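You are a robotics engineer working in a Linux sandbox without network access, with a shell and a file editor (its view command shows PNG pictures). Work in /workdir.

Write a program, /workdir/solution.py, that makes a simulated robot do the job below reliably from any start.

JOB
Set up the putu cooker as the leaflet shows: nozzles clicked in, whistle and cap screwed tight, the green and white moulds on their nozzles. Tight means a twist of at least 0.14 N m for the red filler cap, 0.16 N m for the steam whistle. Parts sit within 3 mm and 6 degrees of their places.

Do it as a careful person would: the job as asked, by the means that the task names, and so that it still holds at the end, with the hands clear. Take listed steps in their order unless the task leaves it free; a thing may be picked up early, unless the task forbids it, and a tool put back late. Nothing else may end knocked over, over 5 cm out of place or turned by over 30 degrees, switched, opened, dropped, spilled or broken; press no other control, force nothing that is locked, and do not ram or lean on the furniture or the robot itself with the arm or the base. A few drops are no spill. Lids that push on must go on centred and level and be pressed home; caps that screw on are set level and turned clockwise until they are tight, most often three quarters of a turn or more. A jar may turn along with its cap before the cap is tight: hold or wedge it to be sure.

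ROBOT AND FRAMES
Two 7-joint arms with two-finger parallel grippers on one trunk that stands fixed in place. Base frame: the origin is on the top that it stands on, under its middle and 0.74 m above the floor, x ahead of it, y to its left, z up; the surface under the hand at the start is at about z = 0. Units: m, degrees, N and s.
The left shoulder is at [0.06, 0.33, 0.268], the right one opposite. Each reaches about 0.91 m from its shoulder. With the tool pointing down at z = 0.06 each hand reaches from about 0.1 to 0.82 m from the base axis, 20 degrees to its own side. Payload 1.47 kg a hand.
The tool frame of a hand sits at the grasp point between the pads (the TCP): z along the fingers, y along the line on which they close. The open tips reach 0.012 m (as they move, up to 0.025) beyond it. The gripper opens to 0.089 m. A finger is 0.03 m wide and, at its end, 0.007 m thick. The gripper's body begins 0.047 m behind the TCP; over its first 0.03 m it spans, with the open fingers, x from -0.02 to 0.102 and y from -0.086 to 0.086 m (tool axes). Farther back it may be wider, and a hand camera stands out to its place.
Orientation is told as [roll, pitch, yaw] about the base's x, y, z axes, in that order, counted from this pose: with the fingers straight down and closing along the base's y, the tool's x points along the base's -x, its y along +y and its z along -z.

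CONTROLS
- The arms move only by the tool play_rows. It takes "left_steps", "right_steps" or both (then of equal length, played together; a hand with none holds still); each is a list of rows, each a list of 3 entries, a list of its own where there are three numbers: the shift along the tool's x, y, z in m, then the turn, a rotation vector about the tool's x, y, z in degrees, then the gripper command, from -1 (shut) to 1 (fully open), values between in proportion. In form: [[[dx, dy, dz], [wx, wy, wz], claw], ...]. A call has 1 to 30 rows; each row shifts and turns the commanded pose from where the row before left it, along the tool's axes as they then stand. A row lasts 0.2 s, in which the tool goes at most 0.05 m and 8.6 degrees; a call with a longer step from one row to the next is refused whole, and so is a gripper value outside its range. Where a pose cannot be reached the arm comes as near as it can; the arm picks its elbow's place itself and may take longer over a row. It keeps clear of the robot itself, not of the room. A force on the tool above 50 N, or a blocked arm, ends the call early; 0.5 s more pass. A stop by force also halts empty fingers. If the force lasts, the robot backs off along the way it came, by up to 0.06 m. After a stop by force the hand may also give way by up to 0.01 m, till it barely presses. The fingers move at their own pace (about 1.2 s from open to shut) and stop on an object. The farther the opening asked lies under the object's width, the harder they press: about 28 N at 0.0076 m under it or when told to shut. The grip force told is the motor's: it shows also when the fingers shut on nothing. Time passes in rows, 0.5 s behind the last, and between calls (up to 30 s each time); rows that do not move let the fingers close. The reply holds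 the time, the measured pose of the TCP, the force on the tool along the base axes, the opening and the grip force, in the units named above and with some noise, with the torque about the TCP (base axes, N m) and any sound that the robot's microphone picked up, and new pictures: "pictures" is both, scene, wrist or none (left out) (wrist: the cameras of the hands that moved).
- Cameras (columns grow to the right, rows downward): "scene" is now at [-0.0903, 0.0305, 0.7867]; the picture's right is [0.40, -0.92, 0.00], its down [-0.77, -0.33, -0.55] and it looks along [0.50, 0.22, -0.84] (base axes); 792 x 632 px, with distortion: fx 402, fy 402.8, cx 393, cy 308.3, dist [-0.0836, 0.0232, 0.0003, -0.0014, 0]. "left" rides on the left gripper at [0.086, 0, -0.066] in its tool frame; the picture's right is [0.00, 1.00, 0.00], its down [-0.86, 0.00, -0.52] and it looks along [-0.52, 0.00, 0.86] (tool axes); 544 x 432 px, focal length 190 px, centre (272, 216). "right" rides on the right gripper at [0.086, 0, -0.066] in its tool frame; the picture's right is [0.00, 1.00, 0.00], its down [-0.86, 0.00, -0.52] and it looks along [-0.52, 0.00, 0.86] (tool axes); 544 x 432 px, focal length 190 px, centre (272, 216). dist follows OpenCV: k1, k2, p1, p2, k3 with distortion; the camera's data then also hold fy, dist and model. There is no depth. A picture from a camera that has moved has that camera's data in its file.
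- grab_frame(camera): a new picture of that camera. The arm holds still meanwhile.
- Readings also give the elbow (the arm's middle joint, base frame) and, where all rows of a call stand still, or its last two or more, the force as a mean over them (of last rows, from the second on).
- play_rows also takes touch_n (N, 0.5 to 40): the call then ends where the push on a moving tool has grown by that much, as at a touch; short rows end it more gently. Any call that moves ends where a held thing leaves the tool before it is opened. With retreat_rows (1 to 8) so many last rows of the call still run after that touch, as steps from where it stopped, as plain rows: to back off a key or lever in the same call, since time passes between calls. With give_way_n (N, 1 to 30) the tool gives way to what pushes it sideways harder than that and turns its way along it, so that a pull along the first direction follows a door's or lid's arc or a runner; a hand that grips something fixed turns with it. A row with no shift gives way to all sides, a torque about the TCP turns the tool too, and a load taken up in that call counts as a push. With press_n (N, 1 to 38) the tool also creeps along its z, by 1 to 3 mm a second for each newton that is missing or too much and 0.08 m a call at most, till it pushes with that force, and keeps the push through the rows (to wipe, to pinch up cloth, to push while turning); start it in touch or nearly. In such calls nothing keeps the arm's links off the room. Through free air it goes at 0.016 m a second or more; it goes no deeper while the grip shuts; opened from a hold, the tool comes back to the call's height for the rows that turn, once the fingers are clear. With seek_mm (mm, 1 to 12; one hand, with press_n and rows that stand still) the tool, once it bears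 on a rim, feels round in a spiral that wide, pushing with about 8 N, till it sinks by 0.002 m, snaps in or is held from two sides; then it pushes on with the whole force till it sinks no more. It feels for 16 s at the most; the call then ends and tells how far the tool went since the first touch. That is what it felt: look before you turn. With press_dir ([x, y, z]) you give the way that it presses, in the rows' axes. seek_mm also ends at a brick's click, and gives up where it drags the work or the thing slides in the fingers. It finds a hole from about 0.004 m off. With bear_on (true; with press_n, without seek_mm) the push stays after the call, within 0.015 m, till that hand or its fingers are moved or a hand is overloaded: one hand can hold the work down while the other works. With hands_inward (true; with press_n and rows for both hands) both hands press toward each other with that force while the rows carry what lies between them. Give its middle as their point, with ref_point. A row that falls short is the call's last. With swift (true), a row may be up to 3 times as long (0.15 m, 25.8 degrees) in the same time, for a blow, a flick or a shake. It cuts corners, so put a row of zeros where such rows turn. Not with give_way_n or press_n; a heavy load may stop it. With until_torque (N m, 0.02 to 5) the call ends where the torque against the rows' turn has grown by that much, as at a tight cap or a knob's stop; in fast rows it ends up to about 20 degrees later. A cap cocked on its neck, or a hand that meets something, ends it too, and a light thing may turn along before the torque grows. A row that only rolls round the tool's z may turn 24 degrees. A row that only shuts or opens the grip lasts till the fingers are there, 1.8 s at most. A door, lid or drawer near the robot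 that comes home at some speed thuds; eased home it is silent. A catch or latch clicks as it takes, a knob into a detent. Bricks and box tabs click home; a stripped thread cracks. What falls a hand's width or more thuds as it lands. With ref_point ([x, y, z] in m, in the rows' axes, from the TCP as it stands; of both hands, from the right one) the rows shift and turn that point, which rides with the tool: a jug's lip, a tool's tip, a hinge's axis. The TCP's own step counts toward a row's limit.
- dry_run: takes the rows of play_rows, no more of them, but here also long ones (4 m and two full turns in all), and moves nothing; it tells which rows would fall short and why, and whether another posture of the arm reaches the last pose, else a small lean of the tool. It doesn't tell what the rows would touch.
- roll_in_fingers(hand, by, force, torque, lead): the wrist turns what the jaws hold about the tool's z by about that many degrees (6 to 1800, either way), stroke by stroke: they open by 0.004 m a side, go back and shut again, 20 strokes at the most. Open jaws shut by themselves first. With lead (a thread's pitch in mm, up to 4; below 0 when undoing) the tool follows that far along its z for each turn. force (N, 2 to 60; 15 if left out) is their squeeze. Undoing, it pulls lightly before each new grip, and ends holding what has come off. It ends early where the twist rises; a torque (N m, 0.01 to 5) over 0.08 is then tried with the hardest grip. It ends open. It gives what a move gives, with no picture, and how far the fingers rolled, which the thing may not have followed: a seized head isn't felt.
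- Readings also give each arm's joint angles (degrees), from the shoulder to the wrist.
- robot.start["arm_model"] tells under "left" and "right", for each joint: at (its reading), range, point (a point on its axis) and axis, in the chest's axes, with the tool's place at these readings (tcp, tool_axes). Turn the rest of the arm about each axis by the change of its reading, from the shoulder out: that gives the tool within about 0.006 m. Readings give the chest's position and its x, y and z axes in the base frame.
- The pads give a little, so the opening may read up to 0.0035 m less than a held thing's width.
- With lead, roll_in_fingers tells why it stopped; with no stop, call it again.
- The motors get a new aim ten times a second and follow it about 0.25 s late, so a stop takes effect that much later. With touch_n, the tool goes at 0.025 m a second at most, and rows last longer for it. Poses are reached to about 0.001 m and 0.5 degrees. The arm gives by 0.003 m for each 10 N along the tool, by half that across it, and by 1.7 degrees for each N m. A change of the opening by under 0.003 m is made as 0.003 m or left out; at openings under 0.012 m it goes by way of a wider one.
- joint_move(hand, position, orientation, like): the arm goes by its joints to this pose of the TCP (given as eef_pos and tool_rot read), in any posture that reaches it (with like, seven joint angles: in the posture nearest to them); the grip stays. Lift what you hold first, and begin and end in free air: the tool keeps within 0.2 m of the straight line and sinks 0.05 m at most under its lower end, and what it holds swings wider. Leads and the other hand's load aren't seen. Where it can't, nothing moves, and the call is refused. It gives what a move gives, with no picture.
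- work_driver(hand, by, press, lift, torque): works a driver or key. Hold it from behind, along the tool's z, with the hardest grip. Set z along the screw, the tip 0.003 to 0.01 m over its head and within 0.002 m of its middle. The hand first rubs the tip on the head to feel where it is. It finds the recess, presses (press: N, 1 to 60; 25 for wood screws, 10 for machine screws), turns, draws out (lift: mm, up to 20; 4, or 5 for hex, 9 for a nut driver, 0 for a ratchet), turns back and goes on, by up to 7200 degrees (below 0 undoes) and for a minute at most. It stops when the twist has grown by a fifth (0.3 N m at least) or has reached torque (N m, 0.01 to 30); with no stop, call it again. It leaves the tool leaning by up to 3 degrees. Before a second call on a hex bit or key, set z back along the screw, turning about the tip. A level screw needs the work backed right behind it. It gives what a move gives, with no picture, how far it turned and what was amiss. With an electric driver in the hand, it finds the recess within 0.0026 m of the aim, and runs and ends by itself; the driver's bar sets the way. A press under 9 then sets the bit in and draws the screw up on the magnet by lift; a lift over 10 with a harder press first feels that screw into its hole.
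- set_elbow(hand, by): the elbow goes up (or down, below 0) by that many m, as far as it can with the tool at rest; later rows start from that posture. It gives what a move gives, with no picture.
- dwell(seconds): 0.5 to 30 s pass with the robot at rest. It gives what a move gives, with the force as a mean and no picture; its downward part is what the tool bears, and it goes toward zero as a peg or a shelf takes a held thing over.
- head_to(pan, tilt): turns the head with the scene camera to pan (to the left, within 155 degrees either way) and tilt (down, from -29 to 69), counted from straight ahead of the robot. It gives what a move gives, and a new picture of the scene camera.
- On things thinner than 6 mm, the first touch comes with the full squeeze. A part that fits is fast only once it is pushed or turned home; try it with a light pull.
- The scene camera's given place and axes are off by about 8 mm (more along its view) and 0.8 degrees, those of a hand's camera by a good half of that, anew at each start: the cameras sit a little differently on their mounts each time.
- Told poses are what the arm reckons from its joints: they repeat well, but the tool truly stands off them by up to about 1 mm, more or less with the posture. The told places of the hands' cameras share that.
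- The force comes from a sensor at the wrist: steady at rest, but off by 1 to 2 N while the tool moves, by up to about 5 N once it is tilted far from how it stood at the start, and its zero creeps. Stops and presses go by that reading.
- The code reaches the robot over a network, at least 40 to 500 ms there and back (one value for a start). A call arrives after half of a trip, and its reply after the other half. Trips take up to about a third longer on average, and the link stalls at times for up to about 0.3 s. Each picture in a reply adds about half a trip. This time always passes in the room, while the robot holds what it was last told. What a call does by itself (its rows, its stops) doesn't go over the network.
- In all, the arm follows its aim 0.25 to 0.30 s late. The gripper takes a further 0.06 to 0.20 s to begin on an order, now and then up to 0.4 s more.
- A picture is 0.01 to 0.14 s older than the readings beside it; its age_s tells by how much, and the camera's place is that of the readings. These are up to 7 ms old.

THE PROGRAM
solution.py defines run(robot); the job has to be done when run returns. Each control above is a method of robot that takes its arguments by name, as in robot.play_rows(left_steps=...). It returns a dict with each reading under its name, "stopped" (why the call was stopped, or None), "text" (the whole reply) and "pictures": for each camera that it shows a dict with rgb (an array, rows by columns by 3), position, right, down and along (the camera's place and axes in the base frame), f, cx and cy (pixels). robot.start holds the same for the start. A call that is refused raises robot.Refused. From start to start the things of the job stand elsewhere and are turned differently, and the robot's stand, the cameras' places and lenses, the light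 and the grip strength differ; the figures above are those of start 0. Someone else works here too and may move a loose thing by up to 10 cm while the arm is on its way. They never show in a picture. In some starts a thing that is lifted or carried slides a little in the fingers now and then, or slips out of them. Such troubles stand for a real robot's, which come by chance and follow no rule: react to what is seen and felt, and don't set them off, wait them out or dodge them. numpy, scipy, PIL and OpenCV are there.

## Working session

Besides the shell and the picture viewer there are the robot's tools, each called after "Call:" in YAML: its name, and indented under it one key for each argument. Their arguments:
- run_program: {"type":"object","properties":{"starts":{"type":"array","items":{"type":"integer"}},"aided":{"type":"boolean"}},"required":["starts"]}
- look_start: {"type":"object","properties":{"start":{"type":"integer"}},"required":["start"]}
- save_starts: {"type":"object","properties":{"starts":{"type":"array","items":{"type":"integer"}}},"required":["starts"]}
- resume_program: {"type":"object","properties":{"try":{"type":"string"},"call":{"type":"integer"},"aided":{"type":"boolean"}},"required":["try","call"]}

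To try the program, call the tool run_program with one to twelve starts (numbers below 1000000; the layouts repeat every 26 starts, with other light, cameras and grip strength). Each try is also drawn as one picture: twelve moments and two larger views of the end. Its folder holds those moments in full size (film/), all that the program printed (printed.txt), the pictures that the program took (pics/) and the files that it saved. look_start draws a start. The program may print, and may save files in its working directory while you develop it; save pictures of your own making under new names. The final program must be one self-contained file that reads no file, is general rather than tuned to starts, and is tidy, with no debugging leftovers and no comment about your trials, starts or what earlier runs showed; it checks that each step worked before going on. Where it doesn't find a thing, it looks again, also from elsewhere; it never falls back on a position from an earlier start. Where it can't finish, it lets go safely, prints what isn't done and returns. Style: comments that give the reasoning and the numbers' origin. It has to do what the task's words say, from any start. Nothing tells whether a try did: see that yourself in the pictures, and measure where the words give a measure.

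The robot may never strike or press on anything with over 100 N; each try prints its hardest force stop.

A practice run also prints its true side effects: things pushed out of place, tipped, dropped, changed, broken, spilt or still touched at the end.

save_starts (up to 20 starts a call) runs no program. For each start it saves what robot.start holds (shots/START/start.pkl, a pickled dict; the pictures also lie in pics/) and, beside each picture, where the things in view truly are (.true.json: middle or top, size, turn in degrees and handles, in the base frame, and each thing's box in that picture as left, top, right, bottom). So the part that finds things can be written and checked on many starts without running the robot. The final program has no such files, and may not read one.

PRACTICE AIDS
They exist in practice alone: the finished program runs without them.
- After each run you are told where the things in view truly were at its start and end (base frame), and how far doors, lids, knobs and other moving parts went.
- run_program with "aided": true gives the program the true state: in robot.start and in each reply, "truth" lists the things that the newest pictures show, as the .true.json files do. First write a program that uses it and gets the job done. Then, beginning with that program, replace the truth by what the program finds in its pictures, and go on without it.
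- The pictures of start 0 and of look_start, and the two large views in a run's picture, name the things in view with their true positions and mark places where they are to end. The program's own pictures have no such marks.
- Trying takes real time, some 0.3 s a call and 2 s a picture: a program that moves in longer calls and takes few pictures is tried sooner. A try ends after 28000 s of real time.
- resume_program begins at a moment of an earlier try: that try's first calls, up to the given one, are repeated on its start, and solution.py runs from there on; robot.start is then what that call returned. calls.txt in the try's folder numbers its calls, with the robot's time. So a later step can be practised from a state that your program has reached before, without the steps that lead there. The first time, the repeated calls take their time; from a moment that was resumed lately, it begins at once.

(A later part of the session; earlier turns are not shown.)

```bash
cd /workdir && cat src/e_arm.py src/f_room.py
```

```text
# ---------------------------------------------------------------- the arms

class Chain:
    """An arm's kinematics from robot.start["arm_model"], for many postures at once."""

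    def __init__(self, start, hand):
        model = start["arm_model"][hand]
        chest = Pose(np.array(start["chest position"]), np.array(start["chest axes"]).T)
        self.rest = np.array(model["at"])
        self.low, self.high = np.array(model["range"]).T
        self.points = chest.apply(model["point"])
        self.axes = unit(np.array(model["axis"]) @ chest.R.T)
        self.tool = chest @ Pose(np.array(model["tcp"]), Rotation.from_matrix(np.transpose(model["tool_axes"])).as_matrix())
        self.shoulder = self.points[0]

    def forward(self, joints):
        """For rows of joint angles: the TCP, the tool's axes, and each joint's point and axis."""
        R, shift = np.tile(np.eye(3), (len(joints), 1, 1)), np.zeros((len(joints), 3))
        points, axes = [], []
        for point, axis, angle in zip(self.points, self.axes, np.radians(joints - self.rest).T):
            points.append(R @ point + shift)
            axes.append(R @ axis)
            R = R @ Rotation.from_rotvec(np.outer(angle, axis)).as_matrix()
            shift = points[-1] - R @ point
        return R @ self.tool.p + shift, R @ self.tool.R, np.stack(points, 1), np.stack(axes, 1)

    def pose(self, joints):
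        p, R = self.forward(joints[None])[:2]
        return Pose(p[0], R[0])

    def raised(self, joints):
        """The tool down, about 0.3 out and 0.35 high, above everything on the top; turned as these joints are."""
        if abs(joints[4]) > 120 and joints[5] < 0:
            return np.array([joints[0], -35, joints[2], 128, joints[4], -80, joints[6]])
        return np.array([joints[0], -35, 0, 124, 0, 91, joints[6]])

    def seeds(self, p, R, flipped):
        """Postures from which to solve for rows of tool poses.

        Within 0.23 of its shoulder the arm can point the tool down only with the forearm rolled
        over. That roll ends at 175 degrees, so the elbow then swings aside a little.
        """
        wrist = p - .25 * R[:, :, 2] - self.shoulder
        joints = np.tile([-48., -28, 33, 159, -158, -46, 0] if flipped else [0., -35, 0, 124, 0, 91, 0], (len(p), 1))
        joints[:, 0] += np.degrees(np.arctan2(wrist[:, 1], wrist[:, 0])) * self.axes[0, 2]
        now = self.forward(joints)[1]
        roll = np.arctan2((R[:, :, 0] * now[:, :, 1]).sum(1), (R[:, :, 0] * now[:, :, 0]).sum(1))
        joints[:, 6] = np.degrees(roll) * np.sign(self.axes[6] @ self.tool.R[:, 2])
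        return joints

    def solve(self, p, R, seeds):
        """Joint angles for rows of tool poses, near the seeds and with their third joint; NaN where there are none.

        Damped Newton steps; a turn of 1 rad counts as 0.25 m. The angles keep 3 degrees from
        their stops, so that the arm can still make small corrections.
        """
        joints, R = np.array(np.broadcast_to(seeds, (len(p), 7))), np.broadcast_to(R, (len(p), 3, 3))
        free, left = [0, 1, 3, 4, 5, 6], np.flatnonzero(np.isfinite(joints[:, 0]))
        for _ in range(40):
            if not len(left):
                break
            tcp, now, points, axes = self.forward(joints[left])
            twist = Rotation.from_matrix(R[left] @ now.transpose(0, 2, 1)).as_rotvec()
            error = np.hstack([p[left] - tcp, .25 * twist])
            rates = np.concatenate([np.cross(axes, tcp[:, None] - points), .25 * axes], 2)[:, free]
            step = np.degrees(np.linalg.solve(rates @ rates.transpose(0, 2, 1) + 1e-4 * np.eye(6),
                                              rates @ error[..., None])[..., 0])
            joints[np.ix_(left, free)] += step * np.minimum(1, 20 / (np.abs(step).max(1, keepdims=True) + 1e-9))
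            left = left[np.linalg.norm(error, axis=1) > 2e-4]
        joints[left] = np.nan
        joints[:, [0, 6]] = (joints[:, [0, 6]] + 180) % 360 - 180
        joints[~((joints > self.low + 3) & (joints < self.high - 3)).all(1)] = np.nan
        return joints

    def follow(self, joints, p, R):
        """The same for the ends of short straight moves from these postures; NaN where a joint would jump."""
        ends = self.solve(p, R, joints)
        ends[~(np.abs(ends - joints) < 60).all(-1)] = np.nan
        return ends


def grip_command(width):
    return float(np.clip(width / .0445 - 1, -1, 1))


class Arm:
    """One arm with its gripper and camera.

    Rows count from the commanded pose, which the readings don't give, so it is kept here as aim.
    """

    def __init__(self, robot, hand):
        self.robot, self.hand = robot, hand
        self.chain = Chain(robot.start, hand)
        self.mount, self.calibrated = np.zeros(6), False
        self.held = None        # the part between the fingers, in the tool frame
        self.heard = ""         # the sounds since this was last cleared
        self.note(robot.start)
        self.aim, self.opening = self.pose, self.width

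    def note(self, reply):
        def reading(name):
            return np.array(reply[f"{self.hand}_{name}"], float)

        turned = Rotation.from_euler("xyz", reading("tool_rot"), degrees=True).as_matrix()
        self.pose = Pose(reading("eef_pos"), turned @ TOOL_DOWN)
        self.joints, self.force = reading("joint angles"), reading("ft_force")
        self.width = float(reading("gripper_width"))
        self.reply, self.stopped = reply, reply.get("stopped")
        self.heard += str(reply.get("heard", ""))

    def rows(self, target, step, swing=8.):
        """Rows from the aim straight to target, each at most step long and swing degrees."""
        twist = Rotation.from_matrix(self.aim.R.T @ target.R).as_rotvec(degrees=True)
        way = target.p - self.aim.p
        count = max(1, math.ceil(np.linalg.norm(way) / step), math.ceil(np.linalg.norm(twist) / swing))
        axes = [self.aim.R @ Rotation.from_rotvec(twist * k / count, degrees=True).as_matrix() for k in range(count)]
        return [[(way @ R / count).tolist(), (twist / count).tolist(), grip_command(self.opening)] for R in axes]

    def line(self, target, step=.025, **options):
        """Go straight to target. False if the move was stopped on its way."""
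        rows = self.rows(target, step)
        for first in range(0, len(rows), 30):
            self.note(self.robot.play_rows(**{f"{self.hand}_steps": rows[first:first + 30]}, **options))
            if self.stopped:
                self.aim = self.pose
                return False
        self.aim = target
        return True

    def shift(self, by, step=.025, **options):
        return self.line(self.aim.shifted(by), step, **options)

    def grip(self, opening):
        """Open or shut the fingers; the row lasts till they are there."""
        self.opening = opening
        self.line(self.aim)

    def swing(self, joints):
        """Go by the joints to this posture. False if the move was stopped on its way."""
        target = self.chain.pose(joints)
        try:
            self.note(self.robot.joint_move(hand=self.hand, position=target.p.tolist(),
                                            orientation=target.rpy().tolist(), like=joints.tolist()))
        except self.robot.Refused as refusal:
            raise Setback(f"the robot refused a move: {refusal}") from None
        self.aim = self.pose if self.stopped else target
        return not self.stopped

    def roll(self, **options):
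        """Turn what is between the fingers about the tool's z. True if the twist rose to the torque given."""
        self.note(self.robot.roll_in_fingers(hand=self.hand, **options))
        self.aim, self.opening = self.pose, self.width
        return "torque asked for" in (self.stopped or "")

    def settle(self):
        """Give the fingers the time they take to shut, if what they held is gone."""
        self.note(self.robot.dwell(seconds=1.5))

    def view(self):
        picture = self.robot.grab_frame(camera=self.hand)["pictures"][self.hand]
        return View(picture, self.mount, self.pose, self.width)


# ---------------------------------------------------------------- keeping clear

def box_distance(offsets, half):
    """Signed distance from a box with these half sizes, for offsets from its middle."""
    beyond = np.abs(offsets) - half
    return np.linalg.norm(np.maximum(beyond, 0), axis=-1) + np.minimum(beyond.max(-1), 0)


@dataclass(frozen=True, eq=False)
class Block:
    """A box that stands on the top, grown by a radius."""
    base: Pose
    half: tuple
    height: float
    radius: float = 0.

    def distance(self, points):
        return box_distance((points - self.base.p) @ self.base.R, [*self.half, self.height]) - self.radius

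    def corners(self):
        return self.base.apply(lattice(*[[-h, h] for h in self.half], [0, self.height]))

    def rim(self):
        """Points along its upper edges, which could cut into the side of a finger."""
        ends = np.array([(-1, -1), (1, -1), (1, 1), (-1, 1), (-1, -1)]) * self.half
        xy = np.vstack([np.linspace(a, b, 30, endpoint=False) for a, b in zip(ends, ends[1:])])
        return self.base.apply(np.column_stack([xy, np.full(len(xy), self.height)]))


def hand_boxes(width, held=None):
    """The hand as boxes (low corner, high corner) in the tool frame; it is symmetric in y."""
    knuckle = width / 2 + .042
    boxes = [(block.min(0), block.max(0)) for block in finger_blocks(width)[3:]]
    boxes += [((-.020, -knuckle, -.085), (.022, knuckle, -.047)),      # palm
              ((-.040, -.050, -.170), (.040, .050, -.077)),            # motor
              ((.020, -.032, -.130), (.104, .032, -.047))]             # camera
    if held:
        boxes.append((held.cloud().min(0), held.cloud().max(0)))
    return np.array(boxes)


def hand_distance(boxes, points):
    """The least distance of each row of points (tool frame) from the hand."""
    folded = points.astype(np.float32)
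    folded[..., 1] = np.abs(folded[..., 1])
    return np.min([box_distance(folded - (low + high) / 2, (high - low) / 2).min(-1)
                   for low, high in boxes.astype(np.float32)], axis=0)


class Room:
    """What is known to stand on the top."""

    def __init__(self, shoulders):
        # The arms' columns and the head's pole, as they measure in the pictures.
        self.robot = [Block(flat_pose(*s[:2], 0), (0, 0), .28, .065) for s in shoulders]
        self.robot.append(Block(flat_pose(-.03, 0, 0), (.03, 0), .85, .06))
        self.boiler = self.board = self.tray = None     # their poses
        self.back = None        # the x at which the shelves and the leaflet begin
        self.loose = []
        self.fitted = []        # parts on the boiler, in its frame
        self.doubt, self.dice = 0., np.random.default_rng(0)    # to vary the plans after a setback

    def forget(self, part):
        self.loose = [other for other in self.loose if not other.same(part)]

    def on_boiler(self):
        return [part.moved(self.boiler) for part in FITTINGS + self.fitted] if self.boiler else []

    def pegs(self):
        return [upright("peg", xy, BOARD_Z).moved(self.board) for xy in PEGS] if self.board else []

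    def supports(self):
        """The flat things that a part may lie on."""
        sizes = ((self.boiler, LID_HALF, LID_Z), (self.board, BOARD_HALF, BOARD_Z),
                 (self.tray, (TRAY_HALF, TRAY_HALF), TRAY_Z))
        return [Block(*size) for size in sizes if size[0]]

    def blocks(self):
        blocks = self.robot + self.supports()
        if self.boiler:
            blocks.append(Block(self.boiler, (BOILER_HALF[0], .04), LID_Z - .012))      # the handles
        if self.back:
            blocks.append(Block(flat_pose(self.back + 1, 0, 0), (1, 2), FURNITURE_Z))
            blocks.append(Block(flat_pose(self.back + 1.15, 0, 0), (1, 2), FURNITURE_Z + .1))   # the wall
        return blocks

    def cloud(self, without=None):
        parts = [part for part in self.loose + self.pegs() + self.on_boiler() if not part.same(without)]
        return np.vstack([np.empty((0, 3))] + [part.cloud() for part in parts] + [b.rim() for b in self.supports()])

    def ground(self, xy):
        """The height of the surface at this place."""
        return max([b.height for b in self.supports() if b.distance(np.array([xy[0], xy[1], 0])) < 0] + [0.])

    def hidden(self, view, point, kind, without=None):
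        """The pixels of a view that tell nothing about a part of this kind at this point.

        That is what stands before it, and what has its colour, since no edge shows against that.
        """
        way = view.camera.p - point
        masks = [part for part in self.loose + self.pegs() + self.on_boiler() if not part.same(without)
                 and (COLOURS.get(part.kind) == COLOURS[kind] or (part.centre - point) @ way > 0)]
        sight = point + np.outer(np.linspace(.2, 1, 20), way)
        walls = [Block(block.base, (.05, .05), block.height) for block in self.robot] + self.supports()
        return view.cover(masks, [wall.corners() for wall in walls
                                  if wall.height > point[2] + .02 and wall.distance(sight).min() < .02])

    def clearance(self, p, R, width, held=None, without=None):
        """The gap between the hand and everything else, for rows of tool poses; 0.03 at the most."""
        boxes = hand_boxes(width, held)
        corners = np.vstack([lattice(*box.T) for box in boxes])
        corners = np.vstack([corners, corners * [1, -1, 1]])
        points = p[:, None] + corners @ R.transpose(0, 2, 1)
        gap = np.minimum(points[..., 2].min(1), .03)
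        for block in self.blocks():
            gap = np.minimum(gap, block.distance(points).min(1))
        cloud, free = self.cloud(without), np.flatnonzero(gap > 0)
        for first in range(0, len(free), 40):
            rows = free[first:first + 40]
            span = points[rows].reshape(-1, 3)
            near = cloud[((cloud > span.min(0) - .03) & (cloud < span.max(0) + .03)).all(1)]
            if len(near):
                gap[rows] = np.minimum(gap[rows], hand_distance(boxes, (near - p[rows, None]) @ R[rows]))
        return gap

    def arm_clearance(self, chain, joints):
        """The same for the forearm and the wrist, taken as balls 0.06 in radius."""
        tcp, R, points, _ = chain.forward(joints)
        balls = np.stack([points[:, 3], (points[:, 3] + points[:, 5]) / 2, points[:, 5], points[:, 6],
                          tcp - .2 * R[:, :, 2]], 1)
        return np.min([balls[..., 2]] + [block.distance(balls) for block in self.blocks()], axis=(0, 2)) - .06

    def reach(self, chain, p, R, flipped, ways=()):
        """Joint angles for rows of tool poses, from which the tool can also go straight by each of the ways.

        NaN where the arm can't do that or has no room.
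        """
        joints = chain.solve(p, R, chain.seeds(p, R, flipped))
        for ends in [joints] + [chain.follow(joints, p + way, R) for way in ways]:
            found = np.isfinite(ends[:, 0])
            if found.any():
                found[found] = self.arm_clearance(chain, ends[found]) > .005
            joints[~found] = np.nan
        return joints


# ---------------------------------------------------------------- getting about

def between(start, end, step):
    """Postures from start (left out) to end, no joint turning by more than step from one to the next."""
    return np.linspace(start, end, 1 + max(1, math.ceil(np.max(np.abs(end - start) / step))))[1:]


def route(room, arm, start, goal, cramped):
    """The postures by which to swing from start to goal with 25 mm to spare, or None.

    From a cramped start it is enough that the gap never narrows on the way to that margin.
    """
    over_start, over_goal = arm.chain.raised(start), arm.chain.raised(goal)
    for stops in ([], [over_start], [over_goal], [over_start, over_goal]):
        stops = [start, *stops, goal]
        path = np.vstack([start] + [between(a, b, 4) for a, b in zip(stops, stops[1:])])
        p, R = arm.chain.forward(path)[:2]
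        spare = np.minimum(room.clearance(p, R, arm.width, arm.held) - .025, room.arm_clearance(arm.chain, path))
        if (spare >= (np.minimum(np.maximum.accumulate(spare) - .002, 0) if cramped else 0)).all():
            # In short legs the robot's own path can't stray far from the checked one.
            return np.vstack([between(a, b, [60, 30, 60, 30, 45, 40, 120]) for a, b in zip(stops, stops[1:])])
    return None


def travel(room, arm, joints):
    """Bring the arm to a posture: straight up as far as needed, over by the joints, straight down."""
    def risen(posture):
        pose, postures = arm.chain.pose(posture), [posture]
        for lift in lifts[1:]:
            postures.append(arm.chain.follow(postures[-1], pose.shifted(lift * UP).p[None], pose.R)[0])
        return [posture for posture in postures if np.isfinite(posture[0])]

    lifts, target = [0, .04, .08, .13, .2], arm.chain.pose(joints)
    starts, goals = risen(arm.joints), risen(joints)
    ways = sorted(product(range(len(starts)), range(len(goals))), key=sum)
    for cramped, (rise, drop) in product((False, True), ways):
        legs = route(room, arm, starts[rise], goals[drop], cramped)
        if legs is not None:
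            break
    else:
        raise Setback("there is no free way for the arm")
    arrived = (rise == 0 or arm.shift(lifts[rise] * UP)) and all(arm.swing(leg) for leg in legs)
    if not (arrived and (drop == 0 or arm.line(target))):
        raise Setback(f"the arm was stopped on its way: {arm.stopped}")
    if np.linalg.norm(arm.pose.p - target.p) > .004:
        arm.aim = arm.pose
        raise Setback("the arm fell short")


def park(room, arm):
    """Turn an arm out to its own side, with the tool 0.44 out and 0.37 high.

    Its upper arm then stands upright, out of the other's way.
    """
    rest = np.array([math.copysign(100, arm.chain.shoulder[1]) * arm.chain.axes[0, 2], -7, 0, 104, 0, 83, 0])
    if np.abs(arm.joints - rest).max() > 3:
        travel(room, arm, rest)


def outlooks(room, arm, point, distance, count, slant=22):
    """Postures in which the hand camera sees a point, from sides as different as can be.

    The ray to the point leans by slant from the tool's z; at 22 it passes above the fingers. The
    tool points down if it can; it leans for a point close to the shoulder or far from it.
    """
    outward = unit((point - arm.chain.shoulder) * [1, 1, 0])
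    choices = lattice(np.arange(0, 360, 15), [0, 15, 30, -15, -30], [1, 1.25, 1.6])
    R = np.array([turn(np.cross(UP, outward), lean) @ turn(UP, yaw) @ TOOL_DOWN for yaw, lean, _ in choices])
    rays = R @ direction(slant, 180)
    p = point - rays * distance * choices[:, 2:] - R @ HAND_CAMERA
    joints = room.reach(arm.chain, p, R, flipped=False)
    cost = np.abs(choices[:, 1]) / 40 + choices[:, 2] - 1 + np.abs(joints[:, 6]) / 3000
    cost[~(room.clearance(p, R, arm.width, arm.held) > .029) | np.isnan(cost) | (rays[:, 2] > -.55)] = np.inf
    chosen = []
    while len(chosen) < count and np.isfinite(cost).any():
        chosen.append(cost.argmin())
        cost = cost + 2 * np.exp(-np.linalg.norm(R[:, :, 0] - R[chosen[-1], :, 0], axis=1) / .7)
        cost[chosen[-1]] = np.inf
    return sorted(joints[chosen], key=lambda posture: posture[6] * (1 if arm.joints[6] < 0 else -1))


def look(room, arm, point, distance, count, slant=22):
    """Views of a point from up to count sides."""
    views = []
    for posture in outlooks(room, arm, point, distance, count, slant):
        try:
            travel(room, arm, posture)
        except Setback:
            continue
        views.append(arm.view())
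    return views
```

```bash
cd /workdir && cat src/g_survey.py src/h_plan.py
```

```text
# ---------------------------------------------------------------- finding the board and the parts

def flattened(views, images, xs, ys, z):
    """The mean of the views' images on the level z, and how many views show each cell."""
    seen = [view.rectified(image, xs, ys, z) for view, image in zip(views, images)]
    count = sum(known.astype(np.float32) for _, known in seen)
    return sum(values * known for values, known in seen) / np.maximum(count, 1), count


def find_board(views, centre, reach, yaws):
    """The pose of the wooden rectangle with no wood round it, or None."""
    xs, ys = grid_about(centre, reach + .2)
    wood, _ = flattened(views, [view.wood for view in views], xs, ys, BOARD_Z)
    inner = np.round(np.multiply(BOARD_HALF, 2 / CELL)).astype(int)[::-1] | 1
    outer, best = inner + 20, (.45, None)
    for yaw in yaws:
        # Resample so that the board's axes run along the rows and columns.
        R, middle = turn(UP, yaw)[:2, :2], (np.array(wood.shape) - 1) / 2
        warp = np.column_stack([R[::-1, ::-1], (middle - R @ middle)[::-1]])
        turned = cv2.warpAffine(wood, warp, wood.shape[::-1], flags=cv2.INTER_LINEAR | cv2.WARP_INVERSE_MAP)
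        within, around = (cv2.boxFilter(turned, -1, tuple(size), normalize=False) for size in (inner, outer))
        score = within / inner.prod() - (around - within) / (outer.prod() - inner.prod())
        cell = np.unravel_index(score.argmax(), score.shape)
        if score[cell] > best[0]:
            best = score[cell], flat_pose(*([xs[0], ys[0]] + (R @ (cell - middle) + middle) * CELL), yaw)
    if best[1] is None:
        return None

    def paleness(board):
        """The pegs are paler than the board, and stand on one half of it."""
        rims = board.apply(np.vstack([circle(.008, PROFILES["peg"][-1, 1] + BOARD_Z, 12) + [*xy, 0] for xy in PEGS]))
        return sum((sample(view.grey, view.project(rims)) * view.shows(rims)).sum()
                   / max(view.shows(rims).sum(), 1) for view in views)

    return max(best[1], best[1] @ flat_pose(0, 0, 180), key=paleness)


def find_back(views, board):
    """The x at which the shelves begin, or None.

    Laid flat, wood that stands higher shows farther from the camera, so the nearest wood behind
    the board is the foot of a shelf.
    """
    xs, ys = grid_about(board.p + [.35, -.1, 0], (.2, .4))
    wood, _ = flattened(views, [view.wood for view in views], xs, ys, 0)
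    off_board = Block(board, BOARD_HALF, BOARD_Z).distance(lattice(xs, ys, [0])).reshape(wood.shape) > .025
    solid = cv2.erode(((wood > .45) & off_board).astype(np.uint8), np.ones((5, 5), np.uint8))
    rows = np.flatnonzero(solid.any(1))
    return xs[rows[0]] - 2 * CELL if len(rows) else None


def dough_at(part, views, hidden):
    """The colour of the dough that the views show at the mould's top; "" if they show none there."""
    disc = part.pose.apply(np.vstack([circle(r, part.height, 12) for r in (.003, .006, .009)]))
    votes = {"": .4}
    for view, mask in zip(views, hidden):
        if unit(view.camera.p - part.top) @ part.axis > .35 and view.shows(disc, mask).all():
            uv = view.project(disc)
            green = sample(view.green, uv)
            # White dough is about as bright as the top; the mould's open foot is dark or yellow.
            white = ramp(sample(view.grey, uv) / np.median(view.grey), .6, .9) * (1 - sample(view.brass, uv)) * (1 - green)
            for name, share in (("green", green.mean()), ("white", white.mean())):
                votes[name] = max(votes.get(name, 0), share)
    return max(votes, key=votes.get)


def finished(room, part, views, hidden):
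    """A fitted part set exactly upright if it nearly is, with its dough; and its support.

    A part that would float or be sunk into what it lies on has no support.
    """
    score = support(part, views, hidden)[0]
    if part.kind == "mould":
        ends = [part, part.centred(part.centre, -part.axis)]
        ends = [replace(end, dough=dough_at(end, views, hidden)) for end in ends]
        part = max(ends, key=lambda end: (bool(end.dough), end.axis[2] > .5))
        part = replace(part, dough=part.dough or ends[0].dough)
    if part.tilt < 10:
        level = fit_part(part.centred(part.centre, UP), views, hidden, (3, 2), slack=(.02,) * 3 + (0,) * 3)
        level_score = support(level, views, hidden)[0]
        if level_score > score - .08:
            part, score = level, level_score
    gap = min(point[2] - room.ground(point) for point in part.rings(8).reshape(-1, 3))
    return part, score if -.008 < gap < .02 else 0.


def refit(room, part, views):
    """A known part, fitted anew; its support and the number of views that show its place."""
    hidden = [room.hidden(view, part.centre, part.kind, part) for view in views]
    count = support(part, views, hidden)[1]
    if count < 2:
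        return part, 0., count
    fit, score = finished(room, fit_part(part, views, hidden), views, hidden)
    return replace(fit, dough=fit.dough or part.dough), score, count


def colour_spots(room, views, centre, reach):
    """Places at which all views show a part's colour that no known part explains: (score, point, colour)."""
    xs, ys = (values[::2] for values in grid_about(centre, reach))
    known = [part for part in room.loose + room.pegs() + room.on_boiler() if part.kind not in ("socket", "neck")]
    free = [1 - view.cover(known) for view in views]
    ground = np.zeros(len(xs) * len(ys))
    for block in room.supports():
        ground[block.distance(lattice(xs, ys, [0])) < 0] = block.height
    spots = []
    for colour, height in product(("red", "yellow"), (.010, .020, .032)):
        points = np.column_stack([lattice(xs, ys), ground + height])
        total = count = 0
        for view, unexplained in zip(views, free):
            image = view.red if colour == "red" else np.maximum(view.brass, view.bamboo)
            shown = view.shows(points, 1 - unexplained)
            total, count = total + sample(image, view.project(points)) * shown, count + shown
        score = np.where((count >= 2) & (points[:, 0] < room.back + .02), total / np.maximum(count + .3, 1), 0)
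        score = cv2.blur(score.reshape(len(xs), len(ys)).astype(np.float32), (3, 3))
        peak = ((score >= grown(score, 3)) & (score > .5)).ravel()
        spots += [(value, point, colour) for value, point in zip(score.ravel()[peak], points[peak])]
    return sorted(spots, key=lambda spot: -spot[0])


def identify(room, views, point, colour):
    """The part that best explains a spot of colour, and its support."""
    views = sorted((v for v in views if v.shows(point[None])[0]), key=lambda v: -v.scale(point))[:4]
    ground, best = room.ground(point), (None, 0.)
    for kind in (kind for kind in SEAT_Z if COLOURS[kind] == colour):
        hidden = [room.hidden(view, point, kind) for view in views]
        levels = ground + np.arange(.014 if kind == "mould" else .004, .043, .003)
        part, _ = match_part(kind, views, hidden, point, .024 if kind == "mould" else .018, levels)
        best = max(best, finished(room, part, views, hidden), key=lambda entry: entry[1])
    return best


def notice(room, views, centre, reach):
    """Bring the list of loose parts up to date within reach of a place. Returns those seen there now."""
    def refit_all(least):
        seen = []
        for part in [p for p in room.loose if (np.abs(p.centre - centre)[:2] < reach).all()]:
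            fit, score, count = refit(room, part, views)
            if count >= 2:
                room.loose.remove(part)
            if score > least:
                room.loose.append(fit)
                seen.append(fit)
        return seen

    refit_all(.55)
    tried = []
    for _ in range(16):
        spots = [spot for spot in colour_spots(room, views, centre, reach)
                 if all(np.linalg.norm((spot[1] - point)[:2]) > .015 for point in tried)]
        if not spots:
            break
        tried.append(spots[0][1])
        part, score = identify(room, views, *spots[0][1:])
        if score > .35 and all(np.linalg.norm(part.centre - other.centre) > .015 for other in room.loose):
            room.loose.append(part)
    # Parts that hide each other fit better now that all of them are known.
    return refit_all(.45)


# ---------------------------------------------------------------- planning a grasp

# The straight stretches that the pads may hold: (from this height, to this, the width that the
# fingers read there, whether the part can be fitted when held so).
HOLDS = {"cap": [(0, .0163, .0368, True)],
         "whistle": [(0, .0134, .0252, True), (.020, .040, .0150, True)],
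         "nozzle": [(.016, .028, .0228, True), (.0135, .0153, .0396, False)],
         "mould": [(.040, .0706, .0360, True)]}
# The tilts in which a part may be let go on a flat place: it then stays, or falls into its nearest rest.
RELAY_TILTS = {"cap": (0, 20, 90), "whistle": (95,), "nozzle": (35, 50), "mould": (0, 90)}
RELAY_COST = 3.5    # as much as working with the tool leaning by 75 degrees
STROKE = 100        # a turn that roll_in_fingers makes forwards only
SPARE = .012        # the fingers come open by this much more than the part's width
RUN_UP = .075       # the straight way along the tool's z to a grasp: longer than the whistle


@dataclass(frozen=True, eq=False)
class Grip:
    """A way to hold a part: where it is in the tool frame, between pads that close across its axis."""
    held: Part
    width: float
    fits: bool
    cost: float = 0.

    @property
    def pitch(self):
        """The angle between the part's axis and the tool's; above 0 where its top leans to the camera."""
        return math.degrees(math.atan2(self.held.axis[0], -self.held.axis[2]))


@dataclass(frozen=True, eq=False)
class Stance:
    """A pose of the tool at work, and the posture for it."""
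    pose: Pose
    joints: np.ndarray

    def posture(self, chain, way):
        """The posture with the tool shifted by way."""
        joints = chain.follow(self.joints, self.pose.shifted(way).p[None], self.pose.R)[0]
        if np.isnan(joints[0]):
            raise Setback("the arm can't come straight to its work")
        return joints


@lru_cache(maxsize=None)
def grips_for(kind):
    """The grips at each pitch between tool and part: the firmest one, and the shallowest ones.

    The line of contact has to lie well inside the pads, and the rest of the part outside the hand.
    """
    grips = []
    for (low, high, width, fits), pitch in product(HOLDS[kind], range(-180, 180, 10)):
        axis, length, tip = direction(180 - pitch, 0), high - low, tip_depth(width)
        cloud = Part(kind, -axis * (low + high) / 2, axis).cloud(.003)
        line = np.outer(np.linspace(-.5, .5, 21) * length, axis)
        found = {}
        for depth, side in product((.001, .0025, .004, .006, .008, .011, .014), (0, -.005, .005, -.010, .010)):
            middle = np.array([side, 0, tip - depth])
            inset = np.minimum(.015 - np.abs(line[:, 0] + side), depth - line[:, 2])
            share = np.mean(inset > .002)
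            if inset.max() < .0039 or share * length < min(.005, .9 * length):
                continue
            if hand_distance(hand_boxes(width + .004), cloud + middle) < .001:
                continue
            cost = 1 - share + max(0, 1 - inset.max() / .008) + abs(side) / .03
            grip = Grip(Part(kind, middle - axis * (low + high) / 2, axis), width, fits, cost)
            found.setdefault(side, grip)
            found["firmest"] = min(found.get("firmest", grip), grip, key=lambda grip: grip.cost)
        grips += list(dict.fromkeys(found[key] for key in ("firmest", -.010, 0, .010) if key in found))
    return grips


def poses_round(held, part, rolls):
    """The tool poses in which the held part is where part is, rolled about its axis from level jaws."""
    def frame(axis, jaws):
        jaws = unit(jaws - axis * (jaws @ axis))
        return np.column_stack([np.cross(jaws, axis), jaws, axis])

    level = np.cross(UP, part.axis) if 1 < part.tilt < 179 else np.array([0., 1, 0])
    R = (Rotation.from_rotvec(np.outer(np.radians(rolls), part.axis)).as_matrix()
         @ frame(part.axis, level) @ frame(held.axis, np.array([0., 1, 0])).T)
    return part.foot - R @ held.foot, R


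def aligned(tool, held, part):
    """The pose, turned as little as can be from the tool's, in which the held part is where part is."""
    axis = tool.R @ held.axis
    R = turn(unit(np.cross(axis, part.axis)), angle_between(axis, part.axis)) @ tool.R
    return Pose(part.foot - R @ held.foot, R)


def rate(room, arm, p, R, width, part, taking):
    """Costs and postures for rows of tool poses at work on a part; the cost is infinite where it can't be.

    The hand has to leave upwards, and to come along its z if it is taking the part. It is
    cheaper the less it leans and the more room it has. 1.5 mm covers what the fits may be off.
    """
    lean = np.degrees(np.arccos(np.clip(-R[:, 2, 2], -1, 1)))
    cost, joints = np.where(lean < 88, (lean / 40) ** 2, np.inf), np.full((len(p), 7), np.nan)
    ways = [np.tile(.06 * UP, (len(p), 1))] + [-RUN_UP * R[:, :, 2]] * taking
    for way in [0 * p] + ways:
        rows = np.flatnonzero(np.isfinite(cost))
        if len(rows):
            gap = room.clearance((p + way)[rows], R[rows], width + SPARE, without=part)
            cost[rows] += np.where(gap > .0015, 3 * np.exp(-np.maximum(gap, 0) / .003), np.inf)
    for flipped in (False, True):
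        rows = np.flatnonzero(np.isfinite(cost) & np.isnan(joints[:, 0]))
        if len(rows):
            joints[rows] = room.reach(arm.chain, p[rows], R[rows], flipped, [way[rows] for way in ways])
            cost[rows] += flipped
    cost[np.isnan(joints[:, 0])] = np.inf
    return cost, joints


class Options:
    """All stances for some grips on a part in some poses; the arrays run by grip, pose and roll."""

    def __init__(self, room, arm, grips, parts, taking, rolls=range(0, 360, 15)):
        self.grips, shape = grips, (len(grips), len(parts), len(rolls))
        self.p, self.R = np.zeros(shape + (3,)), np.zeros(shape + (3, 3))
        self.cost, self.joints = np.zeros(shape), np.zeros(shape + (7,))
        for (i, grip), (j, part) in product(enumerate(grips), enumerate(parts)):
            self.p[i, j], self.R[i, j] = poses_round(grip.held, part, np.array(rolls))
        for width in {grip.width for grip in grips}:
            rows = np.array([grip.width == width for grip in grips])
            cost, joints = rate(room, arm, self.p[rows].reshape(-1, 3), self.R[rows].reshape(-1, 3, 3),
                                width, parts[0], taking)
            self.cost[rows], self.joints[rows] = cost.reshape(-1, *shape[1:]), joints.reshape(-1, *shape[1:], 7)
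        # A second try should not just repeat the first.
        self.cost += room.doubt * room.dice.random(shape)

    @property
    def least(self):
        """Each grip's least cost."""
        return self.cost.min((1, 2), initial=np.inf)

    def stance(self, row):
        """The cheapest stance for the grip in this row."""
        best = (row, *np.unravel_index(self.cost[row].argmin(), self.cost.shape[1:]))
        return Stance(Pose(self.p[best], self.R[best]), self.joints[best])


def fitting_options(room, arm, grips, station):
    """Stances at a station. The camera should look down and in over the lid, so that it sees the marks."""
    part = station.moved(room.boiler)
    options = Options(room, arm, grips, [part], False)
    options.cost += .3 * (1 + options.R[..., 0] @ unit((room.boiler.p - part.foot) * [1, 1, 0]))
    for cost, grip in zip(options.cost, grips):
        cost += abs(grip.pitch) / 60 + max(0, -15 - grip.pitch) / 5 if grip.fits else np.inf
    return options


def free_spots(room, arm, part):
    """Flat places near a part, on the board if may be, with 55 mm free all round and easy to reach."""
    xs, ys = np.arange(room.back - .43, room.back - .12, .02), room.boiler.p[1] + np.arange(-.42, .42, .02)
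    spots = np.array([[x, y, room.ground((x, y))] for x, y in product(xs, ys)])
    free = cKDTree(room.cloud(part)[:, :2]).query(spots[:, :2])[0]
    radius = np.linalg.norm((spots - arm.chain.shoulder)[:, :2], axis=1)
    cost = np.linalg.norm(spots - part.foot, axis=1) + np.abs(radius - .4) + .1 * (spots[:, 2] != BOARD_Z)
    cost[(free < .055) | ~np.isin(spots[:, 2], (0, BOARD_Z)) | (radius < .27)] = np.inf
    chosen = []
    while len(chosen) < 3 and np.isfinite(cost).any():
        chosen.append(spots[cost.argmin()])
        cost[np.linalg.norm(spots - chosen[-1], axis=1) < .1] = np.inf
    return chosen


def relay_options(room, arm, grips, part, station):
    """Stances that put a part down in a free place; their costs include taking it from there to its station."""
    poses = []
    for spot, tilt in product(free_spots(room, arm, part), RELAY_TILTS[part.kind]):
        for azimuth in range(0, 360, 30 if tilt else 90):
            pose = part.centred(spot, direction(max(tilt, 1.5), azimuth))
            poses.append(pose.at_height(pose.foot[2] + spot[2] - pose.rings()[..., 2].min()))
    # The part itself comes first, so that it isn't taken for an obstacle.
    options = Options(room, arm, grips, [part] + poses, False, (0, 180))
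    known = [grip for grip in grips_for(part.kind) if grip.fits and -20 <= grip.pitch <= 80]
    onward = fitting_options(room, arm, known, station).least + [grip.cost for grip in known]
    picks = Options(room, arm, known, [part] + poses, True, (0, 180)).cost.min(2)
    # Where no grip would do from there, a further relay has to follow.
    later = np.minimum((picks + onward[:, None]).min(0), [12 + pose.tilt / 10 for pose in [part] + poses])
    options.cost += np.append(np.inf, RELAY_COST + later[1:])[:, None]
    return options


def plan_pick(room, arm, part, station):
    """The grip and the stance in which to take a part, all the way to its station reckoned in."""
    picks = Options(room, arm, grips_for(part.kind), [part], True)
    rows = np.flatnonzero(np.isfinite(picks.least))
    grips = [picks.grips[row] for row in rows]
    cost = picks.least[rows] + [grip.cost for grip in grips] + plan_places(room, arm, grips, part, station)[0]
    if not np.isfinite(cost).any():
        raise Setback(f"there is no way to take the {part.name}")
    return grips[cost.argmin()], picks.stance(rows[cost.argmin()])


def plan_places(room, arm, grips, part, station):
    """For each grip the cost of going on from the pick; and the options at the station and for a relay.

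    A relay is only worked out where the station is hard to get at.
    """
    fitting = fitting_options(room, arm, grips, station)
    if fitting.least.min(initial=np.inf) < 2 * RELAY_COST:
        return fitting.least, fitting, None
    relay = relay_options(room, arm, grips, part, station)
    return np.minimum(fitting.least, relay.least), fitting, relay


def plan_strokes(room, arm, grip, part):
    """The stance from which the tool has the most room to roll a stroke clockwise, and 15 degrees either way."""
    p, R = poses_round(grip.held, part, -np.arange(0, 360, 15))
    cost, joints = rate(room, arm, p, R, grip.width, part, True)
    spans = (np.arange(len(p))[:, None] + np.arange(-1, STROKE // 15 + 3)) % len(p)
    total = cost[spans].sum(1) + room.doubt * room.dice.random(len(p))
    # The wrist must not run into its stop on the way.
    total[~(np.abs(np.diff(joints[spans], axis=1)) < 20).all((1, 2))] = np.inf
    if not np.isfinite(total).any():
        raise Setback("the hand has no room to turn it")
    return Stance(Pose(p[total.argmin()], R[total.argmin()]), joints[total.argmin()])
```

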